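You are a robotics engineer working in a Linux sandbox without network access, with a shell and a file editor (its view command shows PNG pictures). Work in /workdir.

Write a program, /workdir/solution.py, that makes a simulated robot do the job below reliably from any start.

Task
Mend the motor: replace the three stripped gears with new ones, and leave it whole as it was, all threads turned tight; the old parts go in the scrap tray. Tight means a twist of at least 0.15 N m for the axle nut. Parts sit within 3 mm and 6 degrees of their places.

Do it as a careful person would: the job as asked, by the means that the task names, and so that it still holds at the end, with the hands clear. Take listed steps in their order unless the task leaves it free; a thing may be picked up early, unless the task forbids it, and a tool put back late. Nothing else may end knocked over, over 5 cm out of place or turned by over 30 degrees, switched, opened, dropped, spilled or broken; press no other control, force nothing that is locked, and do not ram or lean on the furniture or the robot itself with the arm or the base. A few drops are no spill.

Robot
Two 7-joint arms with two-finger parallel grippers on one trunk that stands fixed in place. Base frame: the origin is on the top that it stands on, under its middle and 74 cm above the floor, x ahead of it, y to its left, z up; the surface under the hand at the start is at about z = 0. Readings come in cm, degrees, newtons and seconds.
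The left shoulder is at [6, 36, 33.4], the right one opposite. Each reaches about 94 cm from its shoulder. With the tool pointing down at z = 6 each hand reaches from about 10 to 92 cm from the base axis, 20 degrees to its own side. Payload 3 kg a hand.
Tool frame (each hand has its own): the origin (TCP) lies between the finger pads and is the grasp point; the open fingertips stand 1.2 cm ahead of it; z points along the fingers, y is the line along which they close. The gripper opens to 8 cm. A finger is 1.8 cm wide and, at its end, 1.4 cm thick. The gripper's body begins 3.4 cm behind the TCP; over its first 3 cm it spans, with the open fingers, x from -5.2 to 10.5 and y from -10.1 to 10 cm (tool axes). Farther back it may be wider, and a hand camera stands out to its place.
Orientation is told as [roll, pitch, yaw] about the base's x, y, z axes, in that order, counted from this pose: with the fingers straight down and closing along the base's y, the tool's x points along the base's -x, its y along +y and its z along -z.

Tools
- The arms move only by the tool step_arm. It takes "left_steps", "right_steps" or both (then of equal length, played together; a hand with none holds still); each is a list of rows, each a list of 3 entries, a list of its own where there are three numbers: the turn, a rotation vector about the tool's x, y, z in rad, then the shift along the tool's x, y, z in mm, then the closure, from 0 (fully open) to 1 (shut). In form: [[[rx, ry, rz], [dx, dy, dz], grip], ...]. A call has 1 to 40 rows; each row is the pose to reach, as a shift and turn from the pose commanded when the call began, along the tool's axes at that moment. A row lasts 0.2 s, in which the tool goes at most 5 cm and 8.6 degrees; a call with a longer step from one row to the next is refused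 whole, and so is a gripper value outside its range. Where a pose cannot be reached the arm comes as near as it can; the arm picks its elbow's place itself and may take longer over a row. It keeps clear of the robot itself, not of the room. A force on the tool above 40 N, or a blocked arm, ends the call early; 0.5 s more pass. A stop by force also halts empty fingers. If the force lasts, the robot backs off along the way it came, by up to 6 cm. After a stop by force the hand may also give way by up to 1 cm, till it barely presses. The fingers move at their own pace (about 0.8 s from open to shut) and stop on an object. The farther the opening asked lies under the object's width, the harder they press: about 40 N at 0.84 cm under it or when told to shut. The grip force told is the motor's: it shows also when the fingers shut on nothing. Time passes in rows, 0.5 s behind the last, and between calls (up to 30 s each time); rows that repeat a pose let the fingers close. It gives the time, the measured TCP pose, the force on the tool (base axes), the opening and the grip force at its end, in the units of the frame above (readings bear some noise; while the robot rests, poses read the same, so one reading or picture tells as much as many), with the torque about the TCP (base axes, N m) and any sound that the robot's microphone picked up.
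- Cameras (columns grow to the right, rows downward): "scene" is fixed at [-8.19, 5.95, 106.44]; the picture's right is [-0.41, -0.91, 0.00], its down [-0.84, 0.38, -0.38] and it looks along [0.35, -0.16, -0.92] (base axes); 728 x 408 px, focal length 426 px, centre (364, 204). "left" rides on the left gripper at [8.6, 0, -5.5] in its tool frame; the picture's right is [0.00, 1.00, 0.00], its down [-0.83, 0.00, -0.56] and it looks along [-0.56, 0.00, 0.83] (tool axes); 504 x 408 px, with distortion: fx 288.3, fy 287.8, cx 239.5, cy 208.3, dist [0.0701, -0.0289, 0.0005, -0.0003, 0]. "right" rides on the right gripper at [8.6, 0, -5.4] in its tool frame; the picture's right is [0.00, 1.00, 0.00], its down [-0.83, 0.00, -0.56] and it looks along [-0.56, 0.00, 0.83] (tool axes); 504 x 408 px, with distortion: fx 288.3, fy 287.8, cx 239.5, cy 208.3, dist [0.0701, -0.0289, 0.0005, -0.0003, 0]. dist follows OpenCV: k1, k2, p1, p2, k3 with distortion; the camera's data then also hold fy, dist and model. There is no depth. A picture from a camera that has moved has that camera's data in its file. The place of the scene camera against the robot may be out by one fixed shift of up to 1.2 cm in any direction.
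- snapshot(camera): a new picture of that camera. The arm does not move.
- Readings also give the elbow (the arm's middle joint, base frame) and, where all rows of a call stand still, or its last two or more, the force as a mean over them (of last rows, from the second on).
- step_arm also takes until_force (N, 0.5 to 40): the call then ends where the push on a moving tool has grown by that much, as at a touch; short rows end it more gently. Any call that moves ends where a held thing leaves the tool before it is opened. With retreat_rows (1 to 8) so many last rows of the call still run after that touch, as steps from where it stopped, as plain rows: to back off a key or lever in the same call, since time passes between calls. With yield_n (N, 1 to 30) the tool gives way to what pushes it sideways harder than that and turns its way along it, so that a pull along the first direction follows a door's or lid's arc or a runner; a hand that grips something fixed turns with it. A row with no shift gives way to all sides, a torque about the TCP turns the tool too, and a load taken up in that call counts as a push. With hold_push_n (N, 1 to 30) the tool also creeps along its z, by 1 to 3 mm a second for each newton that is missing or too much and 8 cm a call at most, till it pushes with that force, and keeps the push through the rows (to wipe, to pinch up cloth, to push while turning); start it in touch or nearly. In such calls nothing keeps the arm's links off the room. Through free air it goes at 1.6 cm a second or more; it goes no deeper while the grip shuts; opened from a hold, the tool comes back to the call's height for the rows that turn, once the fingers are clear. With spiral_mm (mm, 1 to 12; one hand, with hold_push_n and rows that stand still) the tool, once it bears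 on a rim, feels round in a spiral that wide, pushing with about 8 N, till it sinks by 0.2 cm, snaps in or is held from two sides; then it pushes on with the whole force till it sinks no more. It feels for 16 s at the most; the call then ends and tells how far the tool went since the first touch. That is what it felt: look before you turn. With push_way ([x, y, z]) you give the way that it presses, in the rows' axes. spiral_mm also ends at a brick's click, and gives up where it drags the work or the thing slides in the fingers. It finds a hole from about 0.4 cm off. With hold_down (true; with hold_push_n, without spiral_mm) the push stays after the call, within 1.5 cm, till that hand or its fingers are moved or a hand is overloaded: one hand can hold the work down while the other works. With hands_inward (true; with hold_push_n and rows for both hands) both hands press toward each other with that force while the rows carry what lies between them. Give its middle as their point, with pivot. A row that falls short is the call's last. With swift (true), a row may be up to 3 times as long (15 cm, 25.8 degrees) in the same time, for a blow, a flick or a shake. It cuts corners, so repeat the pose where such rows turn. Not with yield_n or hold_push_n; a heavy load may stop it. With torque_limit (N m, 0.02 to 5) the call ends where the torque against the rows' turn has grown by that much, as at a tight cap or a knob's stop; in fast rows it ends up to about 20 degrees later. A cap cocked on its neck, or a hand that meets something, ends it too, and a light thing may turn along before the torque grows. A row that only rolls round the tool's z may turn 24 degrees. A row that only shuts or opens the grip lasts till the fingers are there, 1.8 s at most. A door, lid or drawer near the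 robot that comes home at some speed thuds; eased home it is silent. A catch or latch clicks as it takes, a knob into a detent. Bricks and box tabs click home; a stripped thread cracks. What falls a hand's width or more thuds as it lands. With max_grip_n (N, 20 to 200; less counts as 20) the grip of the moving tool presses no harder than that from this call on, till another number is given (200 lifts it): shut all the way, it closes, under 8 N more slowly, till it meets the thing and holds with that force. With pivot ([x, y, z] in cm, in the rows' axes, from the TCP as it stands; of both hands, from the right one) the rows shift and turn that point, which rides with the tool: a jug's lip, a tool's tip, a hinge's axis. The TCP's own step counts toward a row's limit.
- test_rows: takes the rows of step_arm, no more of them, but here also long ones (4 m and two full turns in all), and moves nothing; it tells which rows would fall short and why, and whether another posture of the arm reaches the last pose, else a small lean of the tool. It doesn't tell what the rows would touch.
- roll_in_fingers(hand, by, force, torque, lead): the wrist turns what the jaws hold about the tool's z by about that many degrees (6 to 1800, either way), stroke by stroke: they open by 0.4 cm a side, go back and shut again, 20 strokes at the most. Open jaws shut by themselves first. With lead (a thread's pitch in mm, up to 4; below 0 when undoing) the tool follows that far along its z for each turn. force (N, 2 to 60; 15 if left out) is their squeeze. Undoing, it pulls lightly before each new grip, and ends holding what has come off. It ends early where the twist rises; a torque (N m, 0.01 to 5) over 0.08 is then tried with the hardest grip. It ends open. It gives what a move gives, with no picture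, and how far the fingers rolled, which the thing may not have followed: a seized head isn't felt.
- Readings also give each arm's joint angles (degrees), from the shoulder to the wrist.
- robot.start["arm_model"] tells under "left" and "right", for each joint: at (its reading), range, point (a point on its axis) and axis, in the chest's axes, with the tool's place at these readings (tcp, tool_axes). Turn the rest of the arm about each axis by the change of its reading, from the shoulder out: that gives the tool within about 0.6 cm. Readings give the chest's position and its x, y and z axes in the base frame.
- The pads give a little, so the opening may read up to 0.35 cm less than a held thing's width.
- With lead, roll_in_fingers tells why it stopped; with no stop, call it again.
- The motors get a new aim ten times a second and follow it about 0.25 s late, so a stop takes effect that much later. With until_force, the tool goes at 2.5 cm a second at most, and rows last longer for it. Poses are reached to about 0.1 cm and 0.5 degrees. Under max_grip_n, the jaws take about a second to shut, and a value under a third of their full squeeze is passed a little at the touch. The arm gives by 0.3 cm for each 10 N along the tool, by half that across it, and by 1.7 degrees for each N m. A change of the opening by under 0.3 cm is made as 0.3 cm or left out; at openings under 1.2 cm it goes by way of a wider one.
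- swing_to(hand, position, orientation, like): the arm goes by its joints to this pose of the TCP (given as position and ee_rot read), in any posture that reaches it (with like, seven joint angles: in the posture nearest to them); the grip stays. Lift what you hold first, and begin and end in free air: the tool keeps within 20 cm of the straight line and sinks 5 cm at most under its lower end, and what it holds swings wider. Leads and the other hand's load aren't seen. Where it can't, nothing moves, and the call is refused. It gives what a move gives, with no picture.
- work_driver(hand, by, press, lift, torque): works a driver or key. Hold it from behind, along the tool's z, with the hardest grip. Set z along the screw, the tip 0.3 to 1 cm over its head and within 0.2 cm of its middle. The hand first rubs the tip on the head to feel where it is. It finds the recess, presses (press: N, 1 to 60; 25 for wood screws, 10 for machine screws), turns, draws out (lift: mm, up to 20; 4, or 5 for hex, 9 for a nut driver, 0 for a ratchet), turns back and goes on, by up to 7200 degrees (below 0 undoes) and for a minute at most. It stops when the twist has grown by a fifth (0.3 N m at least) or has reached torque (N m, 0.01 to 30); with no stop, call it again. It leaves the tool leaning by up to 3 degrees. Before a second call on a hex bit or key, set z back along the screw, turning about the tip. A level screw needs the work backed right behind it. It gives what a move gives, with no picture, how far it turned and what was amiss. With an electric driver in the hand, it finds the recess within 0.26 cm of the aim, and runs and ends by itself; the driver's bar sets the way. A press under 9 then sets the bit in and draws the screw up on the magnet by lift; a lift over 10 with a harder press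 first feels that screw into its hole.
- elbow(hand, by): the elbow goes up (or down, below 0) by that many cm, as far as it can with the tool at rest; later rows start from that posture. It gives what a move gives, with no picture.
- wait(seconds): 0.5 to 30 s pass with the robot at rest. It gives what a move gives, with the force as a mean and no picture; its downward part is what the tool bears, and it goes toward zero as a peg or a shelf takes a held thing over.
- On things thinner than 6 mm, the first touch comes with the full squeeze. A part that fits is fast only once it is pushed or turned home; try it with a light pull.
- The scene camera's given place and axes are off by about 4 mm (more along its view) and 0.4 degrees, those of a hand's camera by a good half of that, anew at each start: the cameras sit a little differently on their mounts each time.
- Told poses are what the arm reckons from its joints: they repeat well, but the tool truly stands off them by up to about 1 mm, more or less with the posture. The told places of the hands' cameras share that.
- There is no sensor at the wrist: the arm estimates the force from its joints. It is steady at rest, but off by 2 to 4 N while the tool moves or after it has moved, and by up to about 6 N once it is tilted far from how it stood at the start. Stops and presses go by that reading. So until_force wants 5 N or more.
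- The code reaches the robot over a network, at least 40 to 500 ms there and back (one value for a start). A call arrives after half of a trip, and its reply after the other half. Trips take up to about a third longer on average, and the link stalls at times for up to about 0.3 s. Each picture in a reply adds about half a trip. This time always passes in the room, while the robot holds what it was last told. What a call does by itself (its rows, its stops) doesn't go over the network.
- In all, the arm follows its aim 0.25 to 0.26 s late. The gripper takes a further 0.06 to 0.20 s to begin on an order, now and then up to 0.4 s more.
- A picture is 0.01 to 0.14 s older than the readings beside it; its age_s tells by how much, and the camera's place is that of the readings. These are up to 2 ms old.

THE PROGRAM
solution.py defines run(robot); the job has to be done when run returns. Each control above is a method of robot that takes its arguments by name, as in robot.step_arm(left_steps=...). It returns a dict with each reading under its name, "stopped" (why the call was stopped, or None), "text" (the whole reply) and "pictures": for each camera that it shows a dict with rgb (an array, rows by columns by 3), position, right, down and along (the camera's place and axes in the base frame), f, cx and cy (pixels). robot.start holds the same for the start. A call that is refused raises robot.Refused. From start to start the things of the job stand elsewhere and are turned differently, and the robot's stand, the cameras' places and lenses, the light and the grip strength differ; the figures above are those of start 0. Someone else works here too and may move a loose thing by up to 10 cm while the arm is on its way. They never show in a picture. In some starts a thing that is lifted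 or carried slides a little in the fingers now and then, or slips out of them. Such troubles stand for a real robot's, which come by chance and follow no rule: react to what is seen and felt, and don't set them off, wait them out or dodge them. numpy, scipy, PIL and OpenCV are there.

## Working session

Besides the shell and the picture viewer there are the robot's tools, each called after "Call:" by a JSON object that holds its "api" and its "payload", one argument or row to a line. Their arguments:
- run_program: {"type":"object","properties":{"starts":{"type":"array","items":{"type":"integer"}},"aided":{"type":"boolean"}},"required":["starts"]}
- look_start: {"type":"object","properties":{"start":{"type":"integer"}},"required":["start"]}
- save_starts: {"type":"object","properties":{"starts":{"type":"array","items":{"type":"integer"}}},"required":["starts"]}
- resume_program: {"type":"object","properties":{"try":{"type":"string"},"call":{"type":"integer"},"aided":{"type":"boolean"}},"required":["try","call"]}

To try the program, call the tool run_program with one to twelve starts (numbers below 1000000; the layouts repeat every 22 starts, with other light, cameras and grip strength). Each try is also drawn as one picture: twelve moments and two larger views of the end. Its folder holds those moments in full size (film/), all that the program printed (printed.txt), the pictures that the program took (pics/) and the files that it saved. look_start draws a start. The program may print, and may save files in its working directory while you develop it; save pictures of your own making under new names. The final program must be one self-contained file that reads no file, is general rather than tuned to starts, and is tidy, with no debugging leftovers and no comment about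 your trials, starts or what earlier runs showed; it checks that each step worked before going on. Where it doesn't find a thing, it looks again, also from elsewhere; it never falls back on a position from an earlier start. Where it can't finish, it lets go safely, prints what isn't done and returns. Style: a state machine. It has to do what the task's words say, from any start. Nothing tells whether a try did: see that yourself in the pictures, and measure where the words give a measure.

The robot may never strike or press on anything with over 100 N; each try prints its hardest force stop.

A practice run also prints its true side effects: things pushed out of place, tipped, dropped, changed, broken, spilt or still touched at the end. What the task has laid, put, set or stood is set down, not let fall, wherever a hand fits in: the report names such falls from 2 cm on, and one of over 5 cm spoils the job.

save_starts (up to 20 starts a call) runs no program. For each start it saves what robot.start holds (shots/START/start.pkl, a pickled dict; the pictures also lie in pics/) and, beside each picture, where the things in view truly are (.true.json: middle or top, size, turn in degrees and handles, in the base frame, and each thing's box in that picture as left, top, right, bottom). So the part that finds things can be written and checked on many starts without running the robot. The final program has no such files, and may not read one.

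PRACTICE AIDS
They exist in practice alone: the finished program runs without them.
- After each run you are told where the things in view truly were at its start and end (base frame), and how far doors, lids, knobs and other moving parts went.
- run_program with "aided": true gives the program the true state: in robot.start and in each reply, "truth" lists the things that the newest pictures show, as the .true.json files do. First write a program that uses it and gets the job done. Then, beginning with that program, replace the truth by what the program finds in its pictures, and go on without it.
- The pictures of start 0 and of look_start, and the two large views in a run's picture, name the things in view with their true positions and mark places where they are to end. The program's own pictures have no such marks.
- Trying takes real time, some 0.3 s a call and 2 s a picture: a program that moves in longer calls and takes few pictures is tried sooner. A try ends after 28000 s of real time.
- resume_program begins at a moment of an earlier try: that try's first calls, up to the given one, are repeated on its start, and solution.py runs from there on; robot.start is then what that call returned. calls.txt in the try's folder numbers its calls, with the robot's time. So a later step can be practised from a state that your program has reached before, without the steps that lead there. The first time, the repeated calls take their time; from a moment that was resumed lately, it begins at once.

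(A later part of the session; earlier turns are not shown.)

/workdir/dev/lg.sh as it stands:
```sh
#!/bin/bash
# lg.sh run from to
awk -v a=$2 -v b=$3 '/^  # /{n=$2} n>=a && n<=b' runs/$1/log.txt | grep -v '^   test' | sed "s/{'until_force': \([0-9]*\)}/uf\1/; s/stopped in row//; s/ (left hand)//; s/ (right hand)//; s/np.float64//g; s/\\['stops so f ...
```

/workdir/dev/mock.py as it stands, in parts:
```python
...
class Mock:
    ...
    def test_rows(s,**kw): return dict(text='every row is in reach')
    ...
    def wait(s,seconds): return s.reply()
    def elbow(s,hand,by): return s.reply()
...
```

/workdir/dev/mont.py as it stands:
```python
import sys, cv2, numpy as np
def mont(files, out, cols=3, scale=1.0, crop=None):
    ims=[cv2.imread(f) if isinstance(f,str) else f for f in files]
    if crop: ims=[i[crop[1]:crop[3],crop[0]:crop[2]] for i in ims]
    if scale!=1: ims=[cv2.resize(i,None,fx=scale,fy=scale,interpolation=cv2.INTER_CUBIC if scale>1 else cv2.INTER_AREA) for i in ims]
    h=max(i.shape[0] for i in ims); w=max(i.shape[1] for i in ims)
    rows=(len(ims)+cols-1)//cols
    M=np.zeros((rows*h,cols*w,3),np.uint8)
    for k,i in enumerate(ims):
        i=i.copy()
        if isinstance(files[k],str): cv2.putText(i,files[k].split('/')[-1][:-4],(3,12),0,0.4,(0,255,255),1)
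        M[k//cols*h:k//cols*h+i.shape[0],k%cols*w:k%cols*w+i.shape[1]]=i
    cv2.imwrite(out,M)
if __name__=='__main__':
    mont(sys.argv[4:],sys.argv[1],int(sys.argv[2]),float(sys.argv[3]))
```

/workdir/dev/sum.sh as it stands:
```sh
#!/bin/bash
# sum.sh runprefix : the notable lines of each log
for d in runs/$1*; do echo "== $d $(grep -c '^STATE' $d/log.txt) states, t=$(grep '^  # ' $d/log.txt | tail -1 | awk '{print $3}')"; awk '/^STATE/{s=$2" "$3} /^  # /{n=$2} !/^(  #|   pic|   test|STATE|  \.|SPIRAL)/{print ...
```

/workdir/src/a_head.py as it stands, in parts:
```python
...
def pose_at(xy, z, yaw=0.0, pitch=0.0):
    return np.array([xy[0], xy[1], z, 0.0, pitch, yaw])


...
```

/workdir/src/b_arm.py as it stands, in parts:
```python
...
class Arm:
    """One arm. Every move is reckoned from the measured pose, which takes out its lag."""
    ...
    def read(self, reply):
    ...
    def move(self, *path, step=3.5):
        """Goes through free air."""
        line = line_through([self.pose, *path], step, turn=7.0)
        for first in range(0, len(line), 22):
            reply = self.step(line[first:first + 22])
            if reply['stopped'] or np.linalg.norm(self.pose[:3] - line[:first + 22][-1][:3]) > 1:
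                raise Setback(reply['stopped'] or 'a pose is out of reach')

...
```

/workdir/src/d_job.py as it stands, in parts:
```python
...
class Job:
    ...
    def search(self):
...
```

Call:
{"api": "run_program", "payload": {
  "starts": [178,184,179,169,170,171,172,164,165,166,174,180],
  "aided": true
}}

```text
start 178: the program ran to its end; ended at 844 s after 311 calls; force stops 0; side effects: none; picture: runs/028_start178/film.png
truly, at the start (base frame, cm): planet gear middle [23.8, -20.5, 2.9], turned -95.0 degrees; planet gear middle [23.2, -28.0, 2.9], turned -64.0 degrees; planet gear middle [22.5, -35.5, 2.9], turned -33.0 degrees; hub shell middle [15.0, -8.0, 9.0], turned -90.0 degrees; axle nut middle [15.0, -8.0, 14.9], turned -90.0 degrees; mot scrap top [22.0, 15.1, 0.4], turned -82.0 degrees; hub motor leaflet middle [44.2, -6.6, 13.3], turned -94.0 degrees; yellow lead middle [38.2, -57.6, 0.3]; green lead middle [30.3, -57.5, 0.3]; white lead middle [45.9, -56.0, 0.3]; yellow plug middle [36.1, -67.1, 0.6], turned 0.0 degrees; white plug middle [43.9, -65.6, 0.6], turned 0.0 degrees; yellow plug middle [40.1, -67.1, 0.6], turned 0.0 degrees; green plug middle [32.3, -67.1, 0.6], turned 0.0 degrees; white plug middle [47.9, -65.6, 0.6], turned 0.0 degrees; green plug middle [28.3, -67.1, 0.6], turned 0.0 degrees
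truly, at the end (base frame, cm): hub shell middle [15.0, -8.0, 9.0], turned -90.0 degrees; axle nut middle [15.0, -8.0, 14.9], turned -110.0 degrees; stripped gear middle [22.8, 10.5, 1.0], turned -90.0 degrees; stripped gear middle [19.7, 17.1, 1.0], turned -15.0 degrees; stripped gear middle [25.0, 17.8, 1.0], turned 10.0 degrees; mot scrap top [22.0, 15.1, 0.4], turned -82.0 degrees; scrap tray middle [22.0, 15.1, 1.5], turned -82.0 degrees; hub motor core middle [15.0, -8.0, 8.0], turned -90.0 degrees; hub motor leaflet middle [44.2, -6.6, 13.3], turned -94.0 degrees; gear board middle [23.2, -28.0, 1.5], turned -95.0 degrees; yellow t-shirt middle [33.1, 44.1, 3.5], its own corners (two of the hem, then the upper outer ends) [[27.1, 41.7, 0.1], [32.2, 46.4, 0.1], [43.9, 43.1, 0.1], [35.5, 40.3, 0.1]], the middle of its top edge [34.7, 41.9, 7.6], 17% lying open
SPIRAL new gear [-0.01  0.02 -0.13  0.11  0.19  0.01]
The motor is mended.
real seconds 1107

start 184: the program ran to its end; ended at 913 s after 336 calls; force stops 0; side effects: none; picture: runs/028_start184/film.png
truly, at the start (base frame, cm): planet gear middle [22.4, -14.7, 2.9], turned -88.0 degrees; planet gear middle [22.7, -22.2, 2.9], turned -57.0 degrees; planet gear middle [23.0, -29.7, 2.9], turned -26.0 degrees; hub shell middle [15.0, 2.0, 9.0], turned -90.0 degrees; axle nut middle [15.0, 2.0, 14.9], turned -90.0 degrees; mot scrap top [24.4, 27.1, 0.4], turned -101.0 degrees; hub motor leaflet middle [45.4, 4.9, 13.3], turned -91.0 degrees; white lead middle [45.9, -46.0, 0.3]
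truly, at the end (base frame, cm): hub shell middle [15.0, 2.0, 9.0], turned -90.0 degrees; axle nut middle [15.0, 2.0, 14.9], turned 71.0 degrees; stripped gear middle [25.1, 23.8, 1.0], turned -15.0 degrees; stripped gear middle [23.0, 19.7, 1.0], turned -90.0 degrees; stripped gear middle [24.6, 29.4, 1.0], turned -65.0 degrees; mot scrap top [24.4, 27.1, 0.4], turned -101.0 degrees; scrap tray middle [24.4, 27.1, 1.5], turned -101.0 degrees; hub motor core middle [15.0, 2.0, 8.0], turned -90.0 degrees; hub motor leaflet middle [45.4, 4.9, 13.3], turned -91.0 degrees; yellow t-shirt middle [33.1, 54.1, 3.4], its own corners (two of the hem, then the upper outer ends) [[27.1, 51.7, 0.1], [32.2, 56.4, 0.1], [44.0, 53.1, 0.1], [35.6, 50.2, 0.1]], the middle of its top edge [34.8, 51.6, 7.1], 17% lying open
grasp: the part has left the fingers
FOUND [58.92 56.25  0.02  0.    0.   -7.75]
The motor is mended.
real seconds 1231

start 179: the program ran to its end; ended at 884 s after 328 calls; force stops 0; side effects: none; picture: runs/028_start179/film.png
truly, at the start (base frame, cm): planet gear middle [21.3, -15.4, 2.9], turned -92.0 degrees; planet gear middle [21.0, -22.9, 2.9], turned -61.0 degrees; planet gear middle [20.8, -30.3, 2.9], turned -30.0 degrees; hub shell middle [15.0, 2.0, 9.0], turned -90.0 degrees; axle spacer middle [15.0, 2.0, 13.6], turned -90.0 degrees; axle nut middle [15.0, 2.0, 14.9], turned -90.0 degrees; hub motor leaflet middle [44.1, 2.6, 13.3], turned -75.0 degrees; white lead middle [45.9, -46.0, 0.3]
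truly, at the end (base frame, cm): hub shell middle [15.0, 2.0, 9.0], turned -90.0 degrees; axle spacer middle [15.0, 2.0, 13.6], turned -50.0 degrees; axle nut middle [15.0, 2.0, 14.9], turned 130.0 degrees; stripped gear middle [19.3, 22.8, 1.0], turned -90.0 degrees; stripped gear middle [23.4, 30.9, 1.0], turned -16.0 degrees; stripped gear middle [19.1, 23.3, 2.2], turned -71.0 degrees; mot scrap top [19.9, 27.4, 0.4], turned -97.0 degrees; scrap tray middle [19.9, 27.4, 1.5], turned -97.0 degrees; hub motor core middle [15.0, 2.0, 8.0], turned -90.0 degrees; hub motor leaflet middle [44.1, 2.6, 13.3], turned -75.0 degrees
grasp: the fingers met something
FOUND [ 28.01 -12.03   0.     0.     0.    70.37]
The motor is mended.
real seconds 1146

start 169: the program ran to its end; ended at 980 s after 318 calls; force stops 0; side effects: none; picture: runs/028_start169/film.png
truly, at the start (base frame, cm): planet gear middle [23.2, -14.5, 2.9], turned -88.0 degrees; planet gear middle [23.5, -22.0, 2.9], turned -57.0 degrees; planet gear middle [23.7, -29.5, 2.9], turned -26.0 degrees; hub shell middle [15.0, 2.0, 9.0], turned -90.0 degrees; axle nut middle [15.0, 2.0, 14.9], turned -90.0 degrees; mot scrap top [23.5, 27.6, 0.4], turned -98.0 degrees; hub motor leaflet middle [44.0, 3.9, 13.3], turned -87.0 degrees; white lead middle [45.9, -46.0, 0.3]; yellow lead middle [38.2, -47.6, 0.3]; white plug middle [47.9, -55.6, 0.6], turned 0.0 degrees; white plug middle [43.9, -55.6, 0.6], turned 0.0 degrees
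truly, at the end (base frame, cm): hub shell middle [15.0, 2.0, 9.0], turned -90.0 degrees; axle nut middle [15.0, 2.0, 14.9], turned 129.0 degrees; stripped gear middle [24.6, 24.6, 1.0], turned -14.0 degrees; stripped gear middle [27.3, 31.0, 1.0], turned -15.0 degrees; stripped gear middle [22.5, 20.5, 1.0], turned -80.0 degrees; mot scrap top [23.5, 27.6, 0.4], turned -98.0 degrees; scrap tray middle [23.5, 27.6, 1.5], turned -98.0 degrees; hub motor core middle [15.0, 2.0, 8.0], turned -90.0 degrees; hub motor leaflet middle [44.0, 3.9, 13.3], turned -87.0 degrees; yellow t-shirt middle [33.1, 54.1, 3.5], its own corners (two of the hem, then the upper outer ends) [[27.1, 51.7, 0.1], [32.2, 56.4, 0.1], [43.9, 53.1, 0.1], [35.6, 50.2, 0.1]], the middle of its top edge [34.7, 51.9, 7.6], 17% lying open
CAUGHT hub shell [ 0.03  0.01  2.96 -0.05 -0.03  0.28]
SPIRAL spacer [-0.02 -0.03 -0.1  -0.03  0.13  0.1 ]
The motor is mended.
real seconds 1238

start 170: the program ran to its end; ended at 584 s after 270 calls; force stops 0; side effects: none; picture: runs/028_start170/film.png
truly, at the start (base frame, cm): planet gear middle [23.4, -20.8, 2.9], turned -97.0 degrees; planet gear middle [22.4, -28.2, 2.9], turned -66.0 degrees; planet gear middle [21.5, -35.7, 2.9], turned -35.0 degrees; hub shell middle [15.0, -8.0, 9.0], turned -90.0 degrees; axle spacer middle [15.0, -8.0, 13.6], turned -90.0 degrees; axle nut middle [15.0, -8.0, 14.9], turned -90.0 degrees; hub motor leaflet middle [45.3, -7.8, 13.3], turned -86.0 degrees; green lead middle [30.3, -57.5, 0.3]; yellow lead middle [38.2, -57.6, 0.3]; blue lead middle [22.6, -57.6, 0.3]; white lead middle [45.9, -56.0, 0.3]; green plug middle [32.3, -67.1, 0.6], turned 0.0 degrees; green plug middle [28.3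, -67.1, 0.6], turned 0.0 degrees; yellow plug middle [36.1, -67.1, 0.6], turned 0.0 degrees; blue plug middle [24.5, -67.1, 0.6], turned 0.0 degrees; yellow plug middle [40.1, -67.1, 0.6], turned 0.0 degrees
truly, at the end (base frame, cm): planet gear middle [11.6, -8.0, 8.9], turned -34.0 degrees; planet gear middle [16.7, -10.9, 8.9], turned -8.0 degrees; planet gear middle [21.5, -35.6, 2.9], turned -36.0 degrees; retaining plate middle [55.7, 41.3, 0.7], turned -23.0 degrees; hub shell middle [38.1, 24.0, 4.0], turned 9.0 degrees; axle spacer middle [56.0, 32.0, 0.7], turned 25.0 degrees; axle nut middle [49.9, 32.0, 0.6], turned 25.0 degrees; stripped gear middle [24.1, 9.8, 1.0], turned -75.0 degrees; stripped gear middle [20.9, 18.8, 1.0], turned -90.0 degrees; stripped gear middle [18.8, 12.8, 1.0], turned 26.0 degrees; mot scrap top [21.7, 16.3, 0.4], turned -70.0 degrees; gear board middle [22.5, -28.2, 1.5], turned -98.0 degrees; blue lead middle [22.6, -57.6, 0.3]; green lead middle [30.3, -57.5, 0.3]; yellow lead middle [38.2, -57.6, 0.3]; hub motor core middle [15.0, -8.0, 8.0], turned -90.0 degrees
set_aside: no way leads there
withdraw: a pose is out of reach
Not done: fit new gear, fit retaining plate, fit hub shell, fit spacer, fit axle nut
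real seconds 766

start 171: the program ran to its end; ended at 1101 s after 529 calls; force stops 0; side effects: none; picture: runs/028_start171/film.png
truly, at the start (base frame, cm): planet gear middle [22.8, -24.4, 2.9], turned -84.0 degrees; planet gear middle [23.6, -31.8, 2.9], turned -53.0 degrees; planet gear middle [24.4, -39.3, 2.9], turned -22.0 degrees; hub shell middle [15.0, -8.0, 9.0], turned -90.0 degrees; axle nut middle [15.0, -8.0, 14.9], turned -90.0 degrees; mot scrap top [18.6, 15.3, 0.4], turned -96.0 degrees; hub motor leaflet middle [45.2, -6.9, 13.3], turned -87.0 degrees; yellow lead middle [38.2, -57.6, 0.3]; white lead middle [45.9, -56.0, 0.3]; green lead middle [30.3, -57.5, 0.3]; white plug middle [43.9, -65.6, 0.6], turned 0.0 degrees; yellow plug middle [40.1, -67.1, 0.6], turned 0.0 degrees; yellow plug middle [36.1, -67.1, 0.6], turned 0.0 degrees; green plug middle [32.3, -67.1, 0.6], turned 0.0 degrees; white plug middle [47.9, -65.6, 0.6], turned 0.0 degrees; blue lead middle [22.6, -57.6, 0.3]
truly, at the end (base frame, cm): hub shell middle [15.0, -8.0, 9.0], turned -90.0 degrees; axle spacer middle [15.0, -8.0, 13.7], turned -65.0 degrees; axle nut middle [62.9, 41.9, 1.1], turned 14.0 degrees; stripped gear middle [17.9, 8.1, 1.0], turned -90.0 degrees; stripped gear middle [18.4, 13.1, 1.0], turned -75.0 degrees; stripped gear middle [18.9, 20.2, 1.0], turned -49.0 degrees; mot scrap top [18.6, 15.3, 0.4], turned -96.0 degrees; hub motor core middle [15.0, -8.0, 8.0], turned -90.0 degrees; gear board middle [23.6, -31.8, 1.5], turned -84.0 degrees; hub motor leaflet middle [45.2, -6.9, 13.3], turned -87.0 degrees; scrap tray middle [18.6, 15.3, 1.5], turned -96.0 degrees
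FOUND [ 17.5  -13.67   0.38 110.3  -32.97 -11.33]
reach_for_loose_part: no way leads there
Not done: fit axle nut
real seconds 1364

start 172: the program ran to its end; ended at 973 s after 314 calls; force stops 0; side effects: none; picture: runs/028_start172/film.png
truly, at the start (base frame, cm): planet gear middle [25.7, -24.9, 2.9], turned -90.0 degrees; planet gear middle [25.6, -32.4, 2.9], turned -59.0 degrees; planet gear middle [25.6, -39.9, 2.9], turned -28.0 degrees; hub shell middle [15.0, -8.0, 9.0], turned -90.0 degrees; axle nut middle [15.0, -8.0, 14.9], turned -90.0 degrees; mot scrap top [24.2, 14.8, 0.4], turned -80.0 degrees; hub motor leaflet middle [44.5, -5.8, 13.3], turned -87.0 degrees; gear board middle [25.6, -32.4, 1.5], turned -90.0 degrees; green lead middle [30.3, -57.5, 0.3]; yellow lead middle [38.2, -57.6, 0.3]; blue lead middle [22.6, -57.6, 0.3]; white lead middle [45.9, -56.0, 0.3]; green plug middle [32.3, -67.1, 0.6], turned 0.0 degrees; green plug middle [28.3, -67.1, 0.6], turned 0.0 degrees; yellow plug middle [36.1, -67.1, 0.6], turned 0.0 degrees; blue plug middle [24.5, -67.1, 0.6], turned 0.0 degrees
truly, at the end (base frame, cm): hub shell middle [15.0, -8.0, 9.0], turned -90.0 degrees; axle spacer middle [15.0, -8.0, 13.6], turned -62.0 degrees; axle nut middle [15.0, -8.0, 14.9], turned -51.0 degrees; stripped gear middle [26.6, 12.9, 1.0], turned 1.0 degrees; stripped gear middle [25.8, 8.0, 1.0], turned -75.0 degrees; stripped gear middle [24.1, 17.3, 1.0], turned -50.0 degrees; mot scrap top [24.2, 14.8, 0.4], turned -80.0 degrees; scrap tray middle [24.2, 14.8, 1.5], turned -80.0 degrees; hub motor leaflet middle [44.5, -5.8, 13.3], turned -87.0 degrees; hub motor core middle [15.0, -8.0, 8.0], turned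 -90.0 degrees
SPIRAL new gear [-0.02  0.01 -0.15  0.11 -0.21  0.12]
CAUGHT spacer [-0.02 -0.04  0.93  0.   -0.21 -0.  ]
The motor is mended.
real seconds 1211

start 164: the program ran to its end; ended at 976 s after 384 calls; force stops 0; side effects: none; picture: runs/028_start164/film.png
truly, at the start (base frame, cm): planet gear middle [20.5, -3.2, 2.9], turned -80.0 degrees; planet gear middle [21.8, -10.6, 2.9], turned -49.0 degrees; planet gear middle [23.2, -18.0, 2.9], turned -18.0 degrees; hub shell middle [15.0, 12.0, 9.0], turned -90.0 degrees; axle nut middle [15.0, 12.0, 14.9], turned -90.0 degrees; mot scrap top [25.0, 32.9, 0.4], turned -92.0 degrees; hub motor leaflet middle [43.3, 12.2, 13.3], turned -90.0 degrees; yellow t-shirt middle [33.1, 64.1, 3.5], its own corners (two of the hem, then the upper outer ends) [[27.1, 61.7, 0.1], [32.2, 66.4, 0.1], [43.9, 63.1, 0.1], [35.5, 60.3, 0.1]], the middle of its top edge [34.7, 61.9, 7.6], 17% lying open; scrap tray middle [25.0, 32.9, 1.5], turned -92.0 degrees
truly, at the end (base frame, cm): planet gear middle [11.6, 12.0, 8.9], turned -8.0 degrees; planet gear middle [16.7, 9.1, 8.9], turned 152.0 degrees; planet gear middle [16.7, 14.9, 8.9], turned 5.0 degrees; hub shell middle [15.0, 12.0, 9.0], turned -91.0 degrees; axle spacer middle [15.0, 12.0, 13.6], turned -96.0 degrees; axle nut middle [15.0, 12.0, 14.9], turned 59.0 degrees; stripped gear middle [28.3, 34.7, 1.0], turned 0.0 degrees; stripped gear middle [23.8, 32.7, 1.0], turned 175.0 degrees; stripped gear middle [25.0, 27.6, 1.0], turned 90.0 degrees; mot scrap top [25.0, 32.9, 0.4], turned -92.0 degrees; scrap tray middle [25.0, 32.9, 1.5], turned -92.0 degrees; hub motor leaflet middle [43.3, 12.2, 13.3], turned -90.0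 degrees; hub motor core middle [15.0, 12.0, 8.0], turned -90.0 degrees; yellow t-shirt middle [33.1, 64.1, 3.5], its own corners (two of the hem, then the upper outer ends) [[27.1, 61.7, 0.1], [32.2, 66.4, 0.1], [43.9, 63.1, 0.1], [35.5, 60.3, 0.1]], the middle of its top edge [34.7, 61.9, 7.6], 17% lying open
SPIRAL hub shell [ 0.05 -0.05 -0.31 -0.01 -0.4   0.06]
SPIRAL spacer [-0.06 -0.01 -0.3  -0.1   0.22  0.  ]
The motor is mended.
real seconds 1290

start 165: the program ran to its end; ended at 877 s after 327 calls; force stops 2, the hardest at 40 N; side effects: none; picture: runs/028_start165/film.png
truly, at the start (base frame, cm): planet gear middle [23.5, -13.9, 2.9], turned -90.0 degrees; planet gear middle [23.5, -21.4, 2.9], turned -59.0 degrees; planet gear middle [23.6, -28.9, 2.9], turned -28.0 degrees; hub shell middle [15.0, 2.0, 9.0], turned -90.0 degrees; axle spacer middle [15.0, 2.0, 13.6], turned -90.0 degrees; axle nut middle [15.0, 2.0, 14.9], turned -90.0 degrees; hub motor leaflet middle [45.6, 1.9, 13.3], turned -85.0 degrees; white lead middle [45.9, -46.0, 0.3]
truly, at the end (base frame, cm): hub shell middle [15.0, 2.0, 9.0], turned -90.0 degrees; axle spacer middle [15.0, 2.0, 13.6], turned -97.0 degrees; axle nut middle [15.0, 2.0, 14.9], turned 71.0 degrees; stripped gear middle [29.9, 25.4, 1.0], turned 0.0 degrees; stripped gear middle [25.7, 30.2, 1.0], turned -15.0 degrees; stripped gear middle [26.1, 21.4, 1.0], turned -80.0 degrees; mot scrap top [25.9, 27.8, 0.4], turned -91.0 degrees; scrap tray middle [25.9, 27.8, 1.5], turned -91.0 degrees; hub motor core middle [15.0, 2.0, 8.0], turned -90.0 degrees; hub motor leaflet middle [45.6, 1.9, 13.3], turned -85.0 degrees
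SPIRAL new gear [-0.05 -0.02 -0.13 -0.28 -0.11  0.03]
SPIRAL new gear [ 0.06  0.04 -0.12 -0.09  0.19  0.24]
The motor is mended.
real seconds 1156

start 166: the program ran to its end; ended at 857 s after 323 calls; force stops 0; side effects: none; picture: runs/028_start166/film.png
truly, at the start (base frame, cm): planet gear middle [25.3, -13.2, 2.9], turned -115.0 degrees; hub shell middle [15.0, 2.0, 9.0], turned -90.0 degrees; axle spacer middle [15.0, 2.0, 13.6], turned -90.0 degrees; axle nut middle [15.0, 2.0, 14.9], turned -90.0 degrees; mot scrap top [22.1, 25.6, 0.4], turned -116.0 degrees; hub motor leaflet middle [45.1, 2.6, 13.3], turned -93.0 degrees
truly, at the end (base frame, cm): hub shell middle [15.0, 2.0, 9.0], turned -90.0 degrees; axle spacer middle [15.0, 2.0, 13.6], turned -40.0 degrees; axle nut middle [15.0, 2.0, 14.9], turned 72.0 degrees; stripped gear middle [26.3, 26.0, 1.0], turned -30.0 degrees; stripped gear middle [21.6, 20.6, 1.0], turned -60.0 degrees; stripped gear middle [21.0, 28.9, 1.0], turned -21.0 degrees; mot scrap top [22.1, 25.6, 0.4], turned -116.0 degrees; scrap tray middle [22.1, 25.6, 1.5], turned -116.0 degrees; hub motor core middle [15.0, 2.0, 8.0], turned -90.0 degrees; hub motor leaflet middle [45.1, 2.6, 13.3], turned -93.0 degrees; gear board middle [22.2, -19.9, 1.5], turned -115.0 degrees; yellow t-shirt middle [33.1, 54.1, 3.5], its own corners (two of the hem, then the upper outer ends) [[27.1, 51.7, 0.1], [32.2, 56.4, 0.1], [43.9, 53.1, 0.1], [35.5, 50.3, 0.1]], the middle of its top edge [34.7, 51.9, 7.6], 17% lying open
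lift: the part has left the fingers
FOUND in motor [ 16.71  -0.92   8.28  -0.    -0.   299.81]
The motor is mended.
real seconds 1103

start 174: the program ran to its end; ended at 889 s after 327 calls; force stops 0; side effects: none; picture: runs/028_start174/film.png
truly, at the start (base frame, cm): planet gear middle [22.2, -13.9, 2.9], turned -98.0 degrees; planet gear middle [21.3, -21.3, 2.9], turned -67.0 degrees; planet gear middle [20.3, -28.8, 2.9], turned -36.0 degrees; hub shell middle [15.0, 2.0, 9.0], turned -90.0 degrees; axle nut middle [15.0, 2.0, 14.9], turned -90.0 degrees; mot scrap top [24.0, 25.9, 0.4], turned -94.0 degrees; hub motor leaflet middle [42.8, 4.1, 13.3], turned -90.0 degrees; scrap tray middle [24.0, 25.9, 1.5], turned -94.0 degrees
truly, at the end (base frame, cm): hub shell middle [15.0, 2.0, 9.0], turned -90.0 degrees; axle nut middle [15.0, 2.0, 14.9], turned 72.0 degrees; stripped gear middle [25.5, 22.9, 1.0], turned -1.0 degrees; stripped gear middle [23.5, 18.7, 1.0], turned -90.0 degrees; stripped gear middle [24.1, 28.3, 1.0], turned -65.0 degrees; mot scrap top [24.0, 25.9, 0.4], turned -94.0 degrees; scrap tray middle [24.0, 25.9, 1.5], turned -94.0 degrees; hub motor core middle [15.0, 2.0, 8.0], turned -90.0 degrees; hub motor leaflet middle [42.8, 4.1, 13.3], turned -90.0 degrees; yellow t-shirt middle [33.1, 54.1, 3.5], its own corners (two of the hem, then the upper outer ends) [[27.1, 51.7, 0.1], [32.2, 56.4, 0.1], [43.9, 53.1, 0.1], [35.6, 50.2, 0.1]], the middle of its top edge [34.7, 51.9, 7.6], 17% lying open; gear board middle [21.3, -21.3, 1.5], turned -98.0 degrees
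fit: no way leads there
SPIRAL new gear [ 0.02  0.01 -0.19 -0.09  0.08  0.13]
The motor is mended.
real seconds 1134

start 180: the program ran to its end; ended at 851 s after 315 calls; force stops 1, the hardest at 40 N; side effects: none; picture: runs/028_start180/film.png
truly, at the start (base frame, cm): planet gear middle [23.6, -14.4, 2.9], turned -95.0 degrees; planet gear middle [22.9, -21.8, 2.9], turned -64.0 degrees; planet gear middle [22.2, -29.3, 2.9], turned -33.0 degrees; hub shell middle [15.0, 2.0, 9.0], turned -90.0 degrees; axle nut middle [15.0, 2.0, 14.9], turned -90.0 degrees; mot scrap top [24.6, 22.5, 0.4], turned -101.0 degrees; hub motor leaflet middle [44.0, 2.0, 13.3], turned -90.0 degrees; white lead middle [45.9, -46.0, 0.3]
truly, at the end (base frame, cm): hub shell middle [15.0, 2.0, 9.0], turned -90.0 degrees; axle nut middle [15.0, 2.0, 14.9], turned 70.0 degrees; stripped gear middle [25.5, 19.6, 1.0], turned -14.0 degrees; stripped gear middle [24.8, 24.5, 1.0], turned -46.0 degrees; stripped gear middle [23.3, 15.6, 1.0], turned -95.0 degrees; mot scrap top [24.6, 22.5, 0.4], turned -101.0 degrees; hub motor core middle [15.0, 2.0, 8.0], turned -90.0 degrees; scrap tray middle [24.6, 22.5, 1.5], turned -101.0 degrees; hub motor leaflet middle [44.0, 2.0, 13.3], turned -90.0 degrees; gear board middle [22.9, -21.8, 1.5], turned -95.0 degrees
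SPIRAL new gear [ 0.06  0.08 -0.16 -0.1  -0.21 -0.15]
The motor is mended.
real seconds 1118
```

```bash
cd /workdir && dev/sum.sh 028 150 | grep -v "real seconds\|mended" | uniq -f3 -c | cut -c1-150; grep -h -o "the [a-z]* [a-z]* leant on[^']*\|hardest press[^']*" runs/028*/log.txt | sort | uniq -c; grep "40 N" runs/028*/log.txt | grep STOP | cut -c1-100
```

```text
      1 == runs/028_start164 117 states, t=976.0
      1   [31 survey axle] survey: the pictures of the motor do not agree
      1   [284 fit new] CAUGHT new gear [-0.03  0.01  1.62 -0.03  0.13 -0.28]
      1   [313 reach_for_loose_part hub] MOVED hub shell [ 37.7  -20.11  -0.01  -0.05   0.08 -74.89] [ 37.76 -20.14  -0.01  -0.07   0.   -86.65]
      1 == runs/028_start165 116 states, t=877.0
      1   [108 set_aside retaining] set_aside: something lies in the way
      1 == runs/028_start166 119 states, t=856.6
      1   [133 lift stripped] lift: the part has left the fingers
      1   [138 search stripped] FOUND in motor [ 16.71  -0.92   8.28  -0.    -0.   299.81]
      1 == runs/028_start169 113 states, t=980.0
      1   [264 fit hub] CAUGHT hub shell [ 0.03  0.01  2.96 -0.05 -0.03  0.28]
      1 == runs/028_start170 91 states, t=583.6
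      1   [208 lift new] lift: a pose is out of reach
     14   [210 recover new] recover: a pose is out of reach
      1   [237 rise_clear new] rise_clear: a pose is out of reach
      1   [237 set_aside new] set_aside: no way leads there
      1   [270 withdraw new] withdraw: a pose is out of reach
      1   [270 withdraw new] Not done: fit new gear, fit retaining plate, fit hub shell, fit spacer, fit axle nut
      1 == runs/028_start171 132 states, t=1101.3
      1   [301 fit axle] fit: the part has left the fingers
      1   [311 search axle] FOUND [ 62.89  42.38   1.28 118.15 -55.88 -20.53]
      1   [311 reach_for_loose_part axle] reach_for_loose_part: no way leads there
      1   [398 search axle] FOUND [  39.15  -26.79    5.45 -178.84  -74.98  -63.56]
      1   [398 reach_for_loose_part axle] reach_for_loose_part: no way leads there
      1   [410 search axle] FOUND [ 36.28 -26.23   1.39  99.47 -57.99  84.5 ]
      1   [410 reach_for_loose_part axle] reach_for_loose_part: no way leads there
      1   [429 search axle] FOUND [ 25.87 -41.34   0.82  93.32 -29.95   4.44]
      1   [429 reach_for_loose_part axle] reach_for_loose_part: no way leads there
      1   [479 search axle] FOUND [  15.25   -2.54    3.94  106.69  -45.48 -164.83]
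      1   [479 reach_for_loose_part axle] reach_for_loose_part: no way leads there
      1   [507 search axle] FOUND [ 21.31 -17.44   3.99  15.68 -27.77 -94.29]
      1   [514 grasp axle] grasp: the part has left the fingers
      1   [526 search axle] FOUND [ 17.5  -13.67   0.38 110.3  -32.97 -11.33]
      1   [526 reach_for_loose_part axle] reach_for_loose_part: no way leads there
      1   [529 withdraw axle] Not done: fit axle nut
      1 == runs/028_start172 113 states, t=972.4
      1   [282 fit spacer] CAUGHT spacer [-0.02 -0.04  0.93  0.   -0.21 -0.  ]
      1 == runs/028_start174 116 states, t=888.8
      1   [211 fit new] fit: no way leads there
      1 == runs/028_start178 113 states, t=844.3
      1 == runs/028_start179 117 states, t=884.4
      1   [291 grasp axle] grasp: the fingers met something
      1   [301 search axle] FOUND [ 28.01 -12.03   0.     0.     0.    70.37]
      1 == runs/028_start180 113 states, t=850.6
      1 == runs/028_start184 117 states, t=913.4
      1   [231 grasp retaining] grasp: the part has left the fingers
      1   [242 search retaining] FOUND [58.92 56.25  0.02  0.    0.   -7.75]
runs/028_start165/log.txt:  # 191 501.5 r663  {'hold_push_n': 8, 'spiral_mm': 3, 'push_way': [0.0017
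runs/028_start165/log.txt:  # 230 561.3 r732  {'until_force': 7} [16.61,4.85,11.57] [-0.3,-0.1,47.9]
runs/028_start165/log.txt:  # 231 565.5 r739  {'hold_push_n': 8, 'spiral_mm': 3, 'push_way': [0.0017
runs/028_start165/log.txt:  # 316 715.6 r918  {'until_force': 7} [14.98,1.99,16.88] [-0.1,0.0,-120.0
runs/028_start165/log.txt:  # 319 868.7 r1148 roll_in_fingers {'by': 1080, 'force': 30, 'lead': 1.75
runs/028_start180/log.txt:  # 219 537.9 r702  {'hold_push_n': 8, 'spiral_mm': 3, 'push_way': [0.0052
runs/028_start180/log.txt:  # 304 687.1 r879  {'until_force': 7} [14.94,1.87,16.86] [0.0,0.2,-119.7]
runs/028_start180/log.txt:  # 307 842.8 r1111 roll_in_fingers {'by': 1080, 'force': 30, 'lead': 1.75
```

```bash
cd /workdir && dev/lg.sh 028_start170 196 218 330 | sed 's/ r[0-9]* / /' | grep -v '^STATE'; python dev/mont.py /tmp/m.png 3 0.8 runs/028_start170/s03[5-7]*.png runs/028_start171/s05[7-9]*.png; ls runs/028_start171 | grep -m12 "search.*png"
```

```text
  # 196 528.0   [16.68,-11.0,12.08] [-0.1,0.1,-61.7] [0.9,1.5,-0.5] 4.22 [35.2,14.7,39.8,140.5,-19.0,29.6,29.0]  
  # 197 530.9  uf7 [16.72,-10.97,11.1] [-0.3,-0.4,-61.7] [3.7,-1.7,1.1] 4.22 [36.1,16.1,38.3,140.7,-21.3,27.6,30.5]  
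  # 198 533.2  uf10 [16.73,-11.0,9.69] [-0.2,-0.5,-61.1] [3.2,-1.4,4.5] 4.22 [38.2,18.5,35.6,140.2,-24.6,26.1,33.6]  
  . FIT new gear [ 0.04 -0.03  0.03 -0.11 -0.21  0.33]
  # 199 534.7   [16.72,-11.0,9.67] [-0.1,-0.5,-61.1] [0.3,0.8,0.4] 5.42 [38.4,18.5,35.5,140.2,-24.8,26.2,33.8]  
  # 200 536.8   [16.62,-10.96,19.01] [-0.1,-0.5,-61.1] [0.9,2.2,-2.1] 5.42 [31.1,1.9,46.0,140.6,-2.4,37.5,17.9]  
   pic s036_check_seat_new (call 201)
  . SEAT new gear [ 0.01  0.   -0.01  0.   -0.   -0.48]
  # 203 542.8   [21.43,-35.77,9.67] [-0.2,0.0,-150.1] [1.0,1.9,-1.9] 5.72 [44.3,63.3,50.0,75.8,-49.8,63.5,-49.8]  
   pic s037_reach_for_loose_part_new (call 204)
  # 205 545.0   [21.5,-35.64,5.86] [-0.2,0.0,-150.1] [1.0,0.9,0.2] 5.72 [45.5,66.4,47.7,75.0,-51.0,60.6,-49.5]  
  # 206 547.8  uf7 [21.4,-35.67,3.72] [0.3,0.0,-150.1] [1.3,0.8,1.2] 5.72 [56.2,60.7,29.9,76.1,-33.7,51.8,-55.9]  
  # 207 550.0   [21.41,-35.67,3.72] [0.3,0.0,-150.1] [1.6,0.7,1.1] 4.22 [56.1,60.7,29.9,76.1,-33.7,51.8,-55.9]  
  # 208 551.1   [21.42,-35.69,3.86] [0.3,0.0,-150.1] [0.8,1.0,0.6] 4.22 [56.1,60.6,30.0,76.1,-33.7,51.8,-55.9]  ["left hand out of reach, approached as far as the arm can: row 2 (row 2: the arm would meet the robot's body; short by 0.7 cm and 0.0 degrees)"]
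lift: a pose is out of reach
   pic s038_recover_new (call 209)
  # 210 552.4   [21.4,-35.7,3.92] [0.3,0.0,-150.1] [0.7,1.5,0.4] 4.22 [56.1,60.5,30.0,76.2,-33.6,51.9,-55.9]  ["left hand out of reach, approached as far as the arm can: row 1 (row 1: the arm would meet the robot's body; short by 0.9 cm and 0.0 degrees)"]
recover: a pose is out of reach
   pic s039_recover_new (call 211)
  # 212 553.5   [21.4,-35.69,3.92] [0.3,0.0,-150.1] [0.7,1.3,0.2] 4.22 [56.1,60.5,30.0,76.2,-33.6,51.9,-55.9]  ["left hand out of reach, approached as far as the arm can: row 1 (row 1: the arm would meet the robot's body; short by 0.9 cm and 0.0 degrees)"]
recover: a pose is out of reach
   pic s040_recover_new (call 213)
  # 214 554.8   [21.4,-35.7,3.92] [0.3,0.0,-150.1] [0.6,1.3,0.5] 4.22 [56.1,60.5,30.0,76.2,-33.6,51.9,-55.9]  ["left hand out of reach, approached as far as the arm can: row 1 (row 1: the arm would meet the robot's body; short by 0.9 cm and 0.0 degrees)"]
recover: a pose is out of reach
   pic s041_recover_new (call 215)
  # 216 556.0   [21.4,-35.7,3.92] [0.3,0.0,-150.1] [0.5,1.5,0.5] 4.22 [56.1,60.5,30.0,76.2,-33.6,51.9,-55.9]  ["left hand out of reach, approached as far as the arm can: row 1 (row 1: the arm would meet the robot's body; short by 0.9 cm and 0.0 degrees)"]
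recover: a pose is out of reach
   pic s042_recover_new (call 217)
  # 218 557.2   [21.4,-35.69,3.92] [0.3,0.0,-150.1] [0.6,1.4,0.4] 4.22 [56.1,60.5,30.0,76.2,-33.6,51.9,-55.9]  ["left hand out of reach, approached as far as the arm can: row 1 (row 1: the arm would meet the robot's body; short by 0.9 cm and 0.0 degrees)"]
recover: a pose is out of reach
   pic s043_recover_new (call 219)
s058_search_axle.png
s059_search_axle.png
s060_search_axle.png
s062_search_axle.png
s063_search_axle.png
s064_search_axle.png
s065_search_axle.png
s066_search_axle.png
s067_search_axle.png
s068_search_axle.png
s069_search_axle.png
s070_search_axle.png
```

View /tmp/m.png

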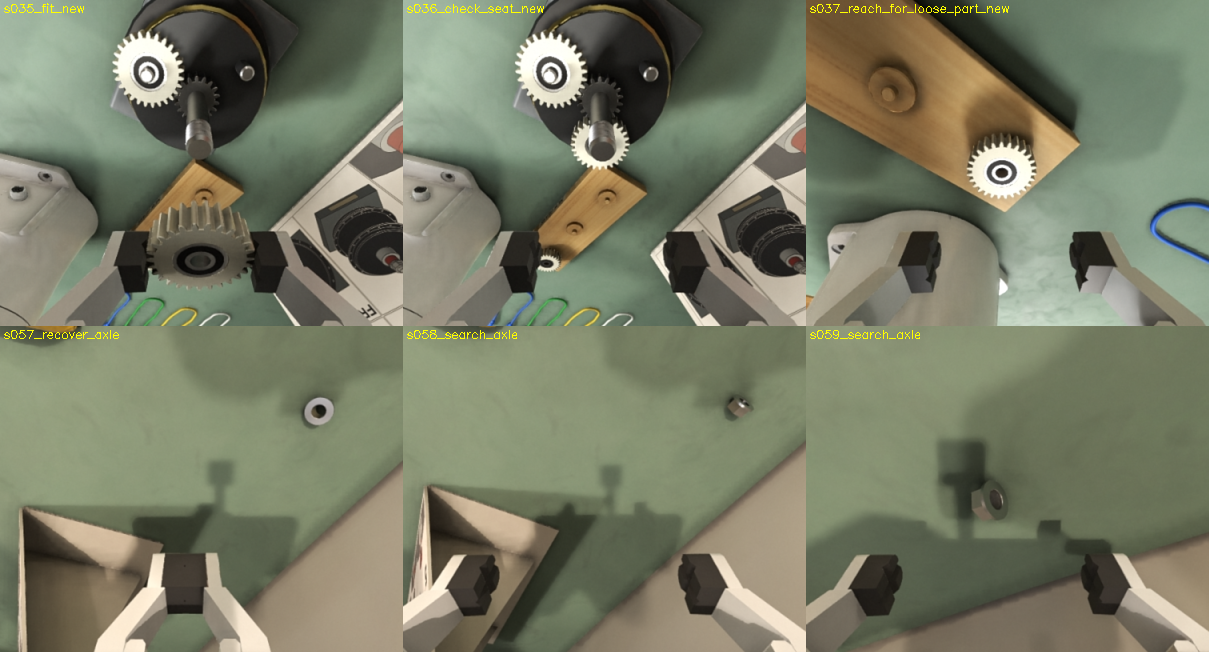

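```bash
cd /workdir && awk '/^  # /{n=$2} n>=203 && n<=222' runs/028_start174/log.txt | sed 's/ r[0-9]* / /' | grep -v '^STATE' | cut -c1-190 | uniq -w 60 | head -40; cat > solution.py <<'EOF'
import numpy as np
from scipy.spatial.transform import Rotation
def run(robot):
    r=robot.start
    def show(t,r): print(t,r['left_position'],r['left_joint angles'],r['left_elbow'],[l[:160] for l in r['text'].split('\n') if 'reach' in l or 'elbow went' in l])
    def test(r):
        R=Rotation.from_euler('xyz',r['left_ee_rot'],degrees=True).as_matrix(); out=[]
        for d in ([0,0,1],[0.3,0,1],[0,0.3,1],[1,0,0.2],[0,1,0.2]):
            rows=[[[0,0,0],(R.T@np.array(d)*k*10*[-1,1,-1]).tolist(),1] for k in (1,2,3,5)]
            out.append('every row' in robot.test_rows(left_steps=rows)['text'])
        rows=[[[0,0,0],[0,0,-60],1]]
        print(out,robot.test_rows(left_steps=rows)['text'][:200])
    show('start',r); test(r)
    for by in (3,-3,-3,-3,15):
        r=robot.elbow(hand='left',by=by); show(by,r); test(r)
    print(r['right_joint angles'],r['right_elbow'])
EOF
```

```text
  # 205 537.3   [20.15,-28.81,9.55] [-0.4,-0.1,-135.0] [-1.1,-1.8,-1.0] 5.72 [54.5,41.3,25.8,99.6,-23.5,44.9,-43.2]  
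   pic s037_reach_for_loose_part_new (call 206)
  # 207 539.6   [20.12,-28.88,5.85] [0.0,0.1,-134.9] [-1.1,-0.9,0.6] 5.72 [56.1,45.2,23.9,98.6,-25.7,41.8,-41.8]  
  # 208 541.7  {'until_force': 7} [20.14,-28.97,4.58] [0.0,0.1,-134.9] [-1.7,-0.8,0.2] 5.72 [58.6,46.2,20.9,98.0,-23.7,40.3,-42.9]  ["left hand out of reach, approached as far as the arm can
  # 209 543.5   [20.13,-28.96,4.56] [0.0,0.1,-135.3] [-1.0,-1.1,0.3] 4.18 [58.6,46.2,21.0,98.0,-23.8,40.3,-43.2]  
  # 210 545.2   [20.1,-28.96,7.05] [0.0,0.1,-135.3] [-0.7,-1.0,0.7] 4.18 [64.9,41.7,14.1,99.4,-14.6,40.7,-48.6]  
  # 211 546.3   [20.16,-28.96,9.51] [0.0,0.1,-135.3] [-0.8,-0.8,-0.7] 4.18 [64.2,39.0,15.0,99.9,-14.0,43.0,-49.0]  
   pic s038_carry_new (call 212)
  . HELD [  0.03  -0.02  -2.26  -0.07   0.08 139.76] [  0.05   0.    -2.26  -0.07   0.08 139.89]
   test: left hand would fall short: row 1 (row 1: the arm would meet the other arm; short by 9.3 cm and 0.0 degrees; another posture of the arm reaches the la
fit: no way leads there
   pic s039_recover_new (call 222)
```

Call:
{"api": "resume_program", "payload": {
  "try": "028_start170",
  "call": 207
}}

```text
start 170: the program ran to its end; ended at 564 s after 41 calls; force stops 0; side effects: mot gear2 is still touched; picture: runs/029_start170/film.png
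truly, at the start (base frame, cm): planet gear middle [23.4, -20.8, 2.9], turned -97.0 degrees; planet gear middle [22.4, -28.2, 2.9], turned -66.0 degrees; planet gear middle [21.5, -35.7, 2.9], turned -35.0 degrees; hub shell middle [15.0, -8.0, 9.0], turned -90.0 degrees; axle spacer middle [15.0, -8.0, 13.6], turned -90.0 degrees; axle nut middle [15.0, -8.0, 14.9], turned -90.0 degrees; hub motor leaflet middle [45.3, -7.8, 13.3], turned -86.0 degrees; green lead middle [30.3, -57.5, 0.3]; yellow lead middle [38.2, -57.6, 0.3]; blue lead middle [22.6, -57.6, 0.3]; white lead middle [45.9, -56.0, 0.3]; green plug middle [32.3, -67.1, 0.6], turned 0.0 degrees; green plug middle [28.3, -67.1, 0.6], turned 0.0 degrees; yellow plug middle [36.1, -67.1, 0.6], turned 0.0 degrees; blue plug middle [24.5, -67.1, 0.6], turned 0.0 degrees; yellow plug middle [40.1, -67.1, 0.6], turned 0.0 degrees
truly, at the end (base frame, cm): planet gear middle [11.6, -8.0, 8.9], turned -34.0 degrees; planet gear middle [16.7, -10.9, 8.9], turned -8.0 degrees; retaining plate middle [55.7, 41.3, 0.7], turned -23.0 degrees; hub shell middle [38.1, 24.0, 4.0], turned 9.0 degrees; axle spacer middle [56.0, 32.0, 0.7], turned 25.0 degrees; axle nut middle [49.9, 32.0, 0.6], turned 25.0 degrees; stripped gear middle [24.1, 9.8, 1.0], turned -75.0 degrees; stripped gear middle [20.9, 18.8, 1.0], turned -90.0 degrees; stripped gear middle [18.8, 12.8, 1.0], turned 26.0 degrees; mot scrap top [21.7, 16.3, 0.4], turned -70.0 degrees; gear board middle [22.5, -28.2, 1.5], turned -98.0 degrees; green lead middle [30.3, -57.5, 0.3]; yellow lead middle [38.2, -57.6, 0.3]; hub motor core middle [15.0, -8.0, 8.0], turned -90.0 degrees; white lead middle [45.9, -56.0, 0.3]; green plug middle [32.3, -67.1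, 0.6], turned 0.0 degrees
start [21.4, -35.66, 3.72] [56.1, 60.7, 29.9, 76.1, -33.7, 51.8, -55.9] [19.91, 7.91, 42.6] []
[False, True, False, True, False] left hand would fall short: row 1 (row 1: the arm would meet the robot's body; short by 5.9 cm and 0.0 degrees; no clear posture reaches the last pose from here; it does with the tool turned by [-14.0
3 [21.43, -35.65, 3.72] [68.0, 56.4, 13.0, 77.2, -14.8, 47.8, -64.6] [15.81, 6.82, 44.21] []
[False, True, False, True, False] left hand would fall short: row 1 (row 1: the arm would meet the robot's body; short by 5.6 cm and 0.0 degrees; no clear posture reaches the last pose from here; it does with the tool turned by [-14.0
-3 [21.42, -35.67, 3.72] [56.6, 60.5, 29.2, 76.1, -32.9, 51.6, -56.3] [19.71, 7.92, 42.71] []
[False, True, False, True, False] left hand would fall short: row 1 (row 1: the arm would meet the robot's body; short by 5.9 cm and 0.0 degrees; no clear posture reaches the last pose from here; it does with the tool turned by [-14.0
-3 [21.39, -35.67, 3.72] [53.1, 62.5, 34.6, 75.6, -38.9, 53.5, -53.7] [21.0, 8.3, 42.0] ['left hand out of reach, approached as far as the arm can: row 1']
[False, True, False, True, False] left hand would fall short: row 1 (row 1: the arm would meet the robot's body; short by 6.0 cm and 0.0 degrees; no clear posture reaches the last pose from here; it does with the tool turned by [-14.0
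-3 [21.39, -35.67, 3.72] [53.1, 62.5, 34.6, 75.6, -38.9, 53.5, -53.7] [20.91, 8.29, 42.01] ['left hand out of reach, approached as far as the arm can: row 1']
[False, True, False, True, False] left hand would fall short: row 1 (row 1: the arm would meet the robot's body; short by 6.0 cm and 0.0 degrees; no clear posture reaches the last pose from here; it does with the tool turned by [-14.0
15 [21.42, -35.66, 3.72] [70.3, 56.0, 10.0, 77.4, -11.4, 47.4, -66.4] [15.0, 6.6, 44.3] ['left hand out of reach, approached as far as the arm can: row 1']
[False, True, False, True, False] left hand would fall short: row 1 (row 1: the arm would meet the robot's body; short by 5.6 cm and 0.0 degrees; no clear posture reaches the last pose from here; it does with the tool turned by [-14.0
[16.5, -36.3, -19.7, 111.0, 0.5, 103.7, 0.5] [-5.19, -42.2, 63.49]
```

```bash
cd /workdir && grep "# 208 " runs/028_start174/log.txt | cut -c130-400; cat src/a_head.py src/b_arm.py > solution.py; cat >> solution.py <<'EOF'

import re
def run(robot):
    arm=Arm(robot,'left'); arm.opening=5.7
    arm.move(arm.pose+[6,0,0,0,0,0]); robot.elbow(hand='left',by=15); arm.read(robot.wait(seconds=0.5))
    for yaw in (-150,-200,-100):
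      for z in (3.7,7,11,16,22,30):
        out=[]
        for y in (-44,-40,-36,-32,-28,-24,-20,-16,-12):
            path=[pose_at([28,y],z,yaw)]+[pose_at([x,y],z,yaw) for x in np.arange(26,9,-1.0)]
            t=robot.test_rows(**arm.rows(path))['text']
            m=re.search(r'row (\d+)',t.split('short:')[1]) if 'short:' in t else None
            k=int(m.group(1)) if m else 99
            why='b' if 'body' in t else 'o' if 'other arm' in t else 'j' if 'joint' in t else ' '
            out.append(f'{29-k if k>1 else 28:3d}{why}' if m else '  - ')
        print(yaw,z,*out)
EOF
```

```text
-42.9]  ["left hand out of reach, approached as far as the arm can: row 7 (row 7: the arm would meet the robot's body; short by 0.5 cm and 0.0 degrees)"]
```

Call:
{"api": "resume_program", "payload": {
  "try": "028_start170",
  "call": 204
}}

```text
start 170: the program ran to its end; ended at 580 s after 165 calls; force stops 0; side effects: none; picture: runs/030_start170/film.png
truly, at the start (base frame, cm): planet gear middle [23.4, -20.8, 2.9], turned -97.0 degrees; planet gear middle [22.4, -28.2, 2.9], turned -66.0 degrees; planet gear middle [21.5, -35.7, 2.9], turned -35.0 degrees; hub shell middle [15.0, -8.0, 9.0], turned -90.0 degrees; axle spacer middle [15.0, -8.0, 13.6], turned -90.0 degrees; axle nut middle [15.0, -8.0, 14.9], turned -90.0 degrees; hub motor leaflet middle [45.3, -7.8, 13.3], turned -86.0 degrees; green lead middle [30.3, -57.5, 0.3]; yellow lead middle [38.2, -57.6, 0.3]; blue lead middle [22.6, -57.6, 0.3]; white lead middle [45.9, -56.0, 0.3]; green plug middle [32.3, -67.1, 0.6], turned 0.0 degrees; green plug middle [28.3, -67.1, 0.6], turned 0.0 degrees; yellow plug middle [36.1, -67.1, 0.6], turned 0.0 degrees; blue plug middle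 [24.5, -67.1, 0.6], turned 0.0 degrees; yellow plug middle [40.1, -67.1, 0.6], turned 0.0 degrees
truly, at the end (base frame, cm): planet gear middle [11.6, -8.0, 8.9], turned -34.0 degrees; planet gear middle [16.7, -10.9, 8.9], turned -8.0 degrees; planet gear middle [21.5, -35.7, 2.9], turned -36.0 degrees; retaining plate middle [55.7, 41.3, 0.7], turned -23.0 degrees; hub shell middle [38.1, 24.0, 4.0], turned 9.0 degrees; axle spacer middle [56.0, 32.0, 0.7], turned 25.0 degrees; axle nut middle [49.9, 32.0, 0.6], turned 25.0 degrees; stripped gear middle [24.1, 9.8, 1.0], turned -75.0 degrees; stripped gear middle [18.8, 12.8, 1.0], turned 26.0 degrees; mot scrap top [21.7, 16.3, 0.4], turned -70.0 degrees; gear board middle [22.5, -28.2, 1.5], turned -98.0 degrees; green lead middle [30.3, -57.5, 0.3]; blue lead middle [22.6, -57.6, 0.3]; yellow lead middle [38.2, -57.6, 0.3]; white lead middle [45.9, -56.0, 0.3]; hub motor core middle [15.0, -8.0, 8.0], turned -90.0 degrees
-150 3.7  28   23b  22b  21b  20b  17b  12b   -    - 
-150 7  28   23b  22o  21b  20b  17b  11b   -    - 
-150 11  28o  23o  21b  18o  16o  14o  11o   -    - 
-150 16  28   24o  20o  18o  16o  14o  11o   -    - 
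-150 22  28   21o  21o  18o  15o  14o  11o   -    - 
-150 30  28   28   19o  17o  17o  15o  12o   -    - 
-200 3.7  28   21o  22b  22b  22b  21b  19b  11b   - 
-200 7  28   22o  22b  21b  22b  21b  19b  11b   - 
-200 11  28o  23o  20o  21o  21b  21b  18b   -    - 
-200 16  28o  24o  21o  20o  18o  17o  12o   -    - 
-200 22  28   22o  21o  21o  19o  17o  16o  13o   - 
-200 30  28   28   20o  20o  19o  17o  16o  14o   - 
-100 3.7  28   26o  27b  26b  23b  16b   -    -    - 
-100 7  28   27o  27b  26b  23b  16b   -    -    - 
-100 11  28o  26b  26b  25b  22b  14o  11o   -    - 
-100 16  28o  24o  23o  21o  18b  14o  11o   -    - 
-100 22  28   25o  23o  22o  20o  17o  11o   -    - 
-100 30  28   28   24o  22o  21o  19o  12o   -    -
```

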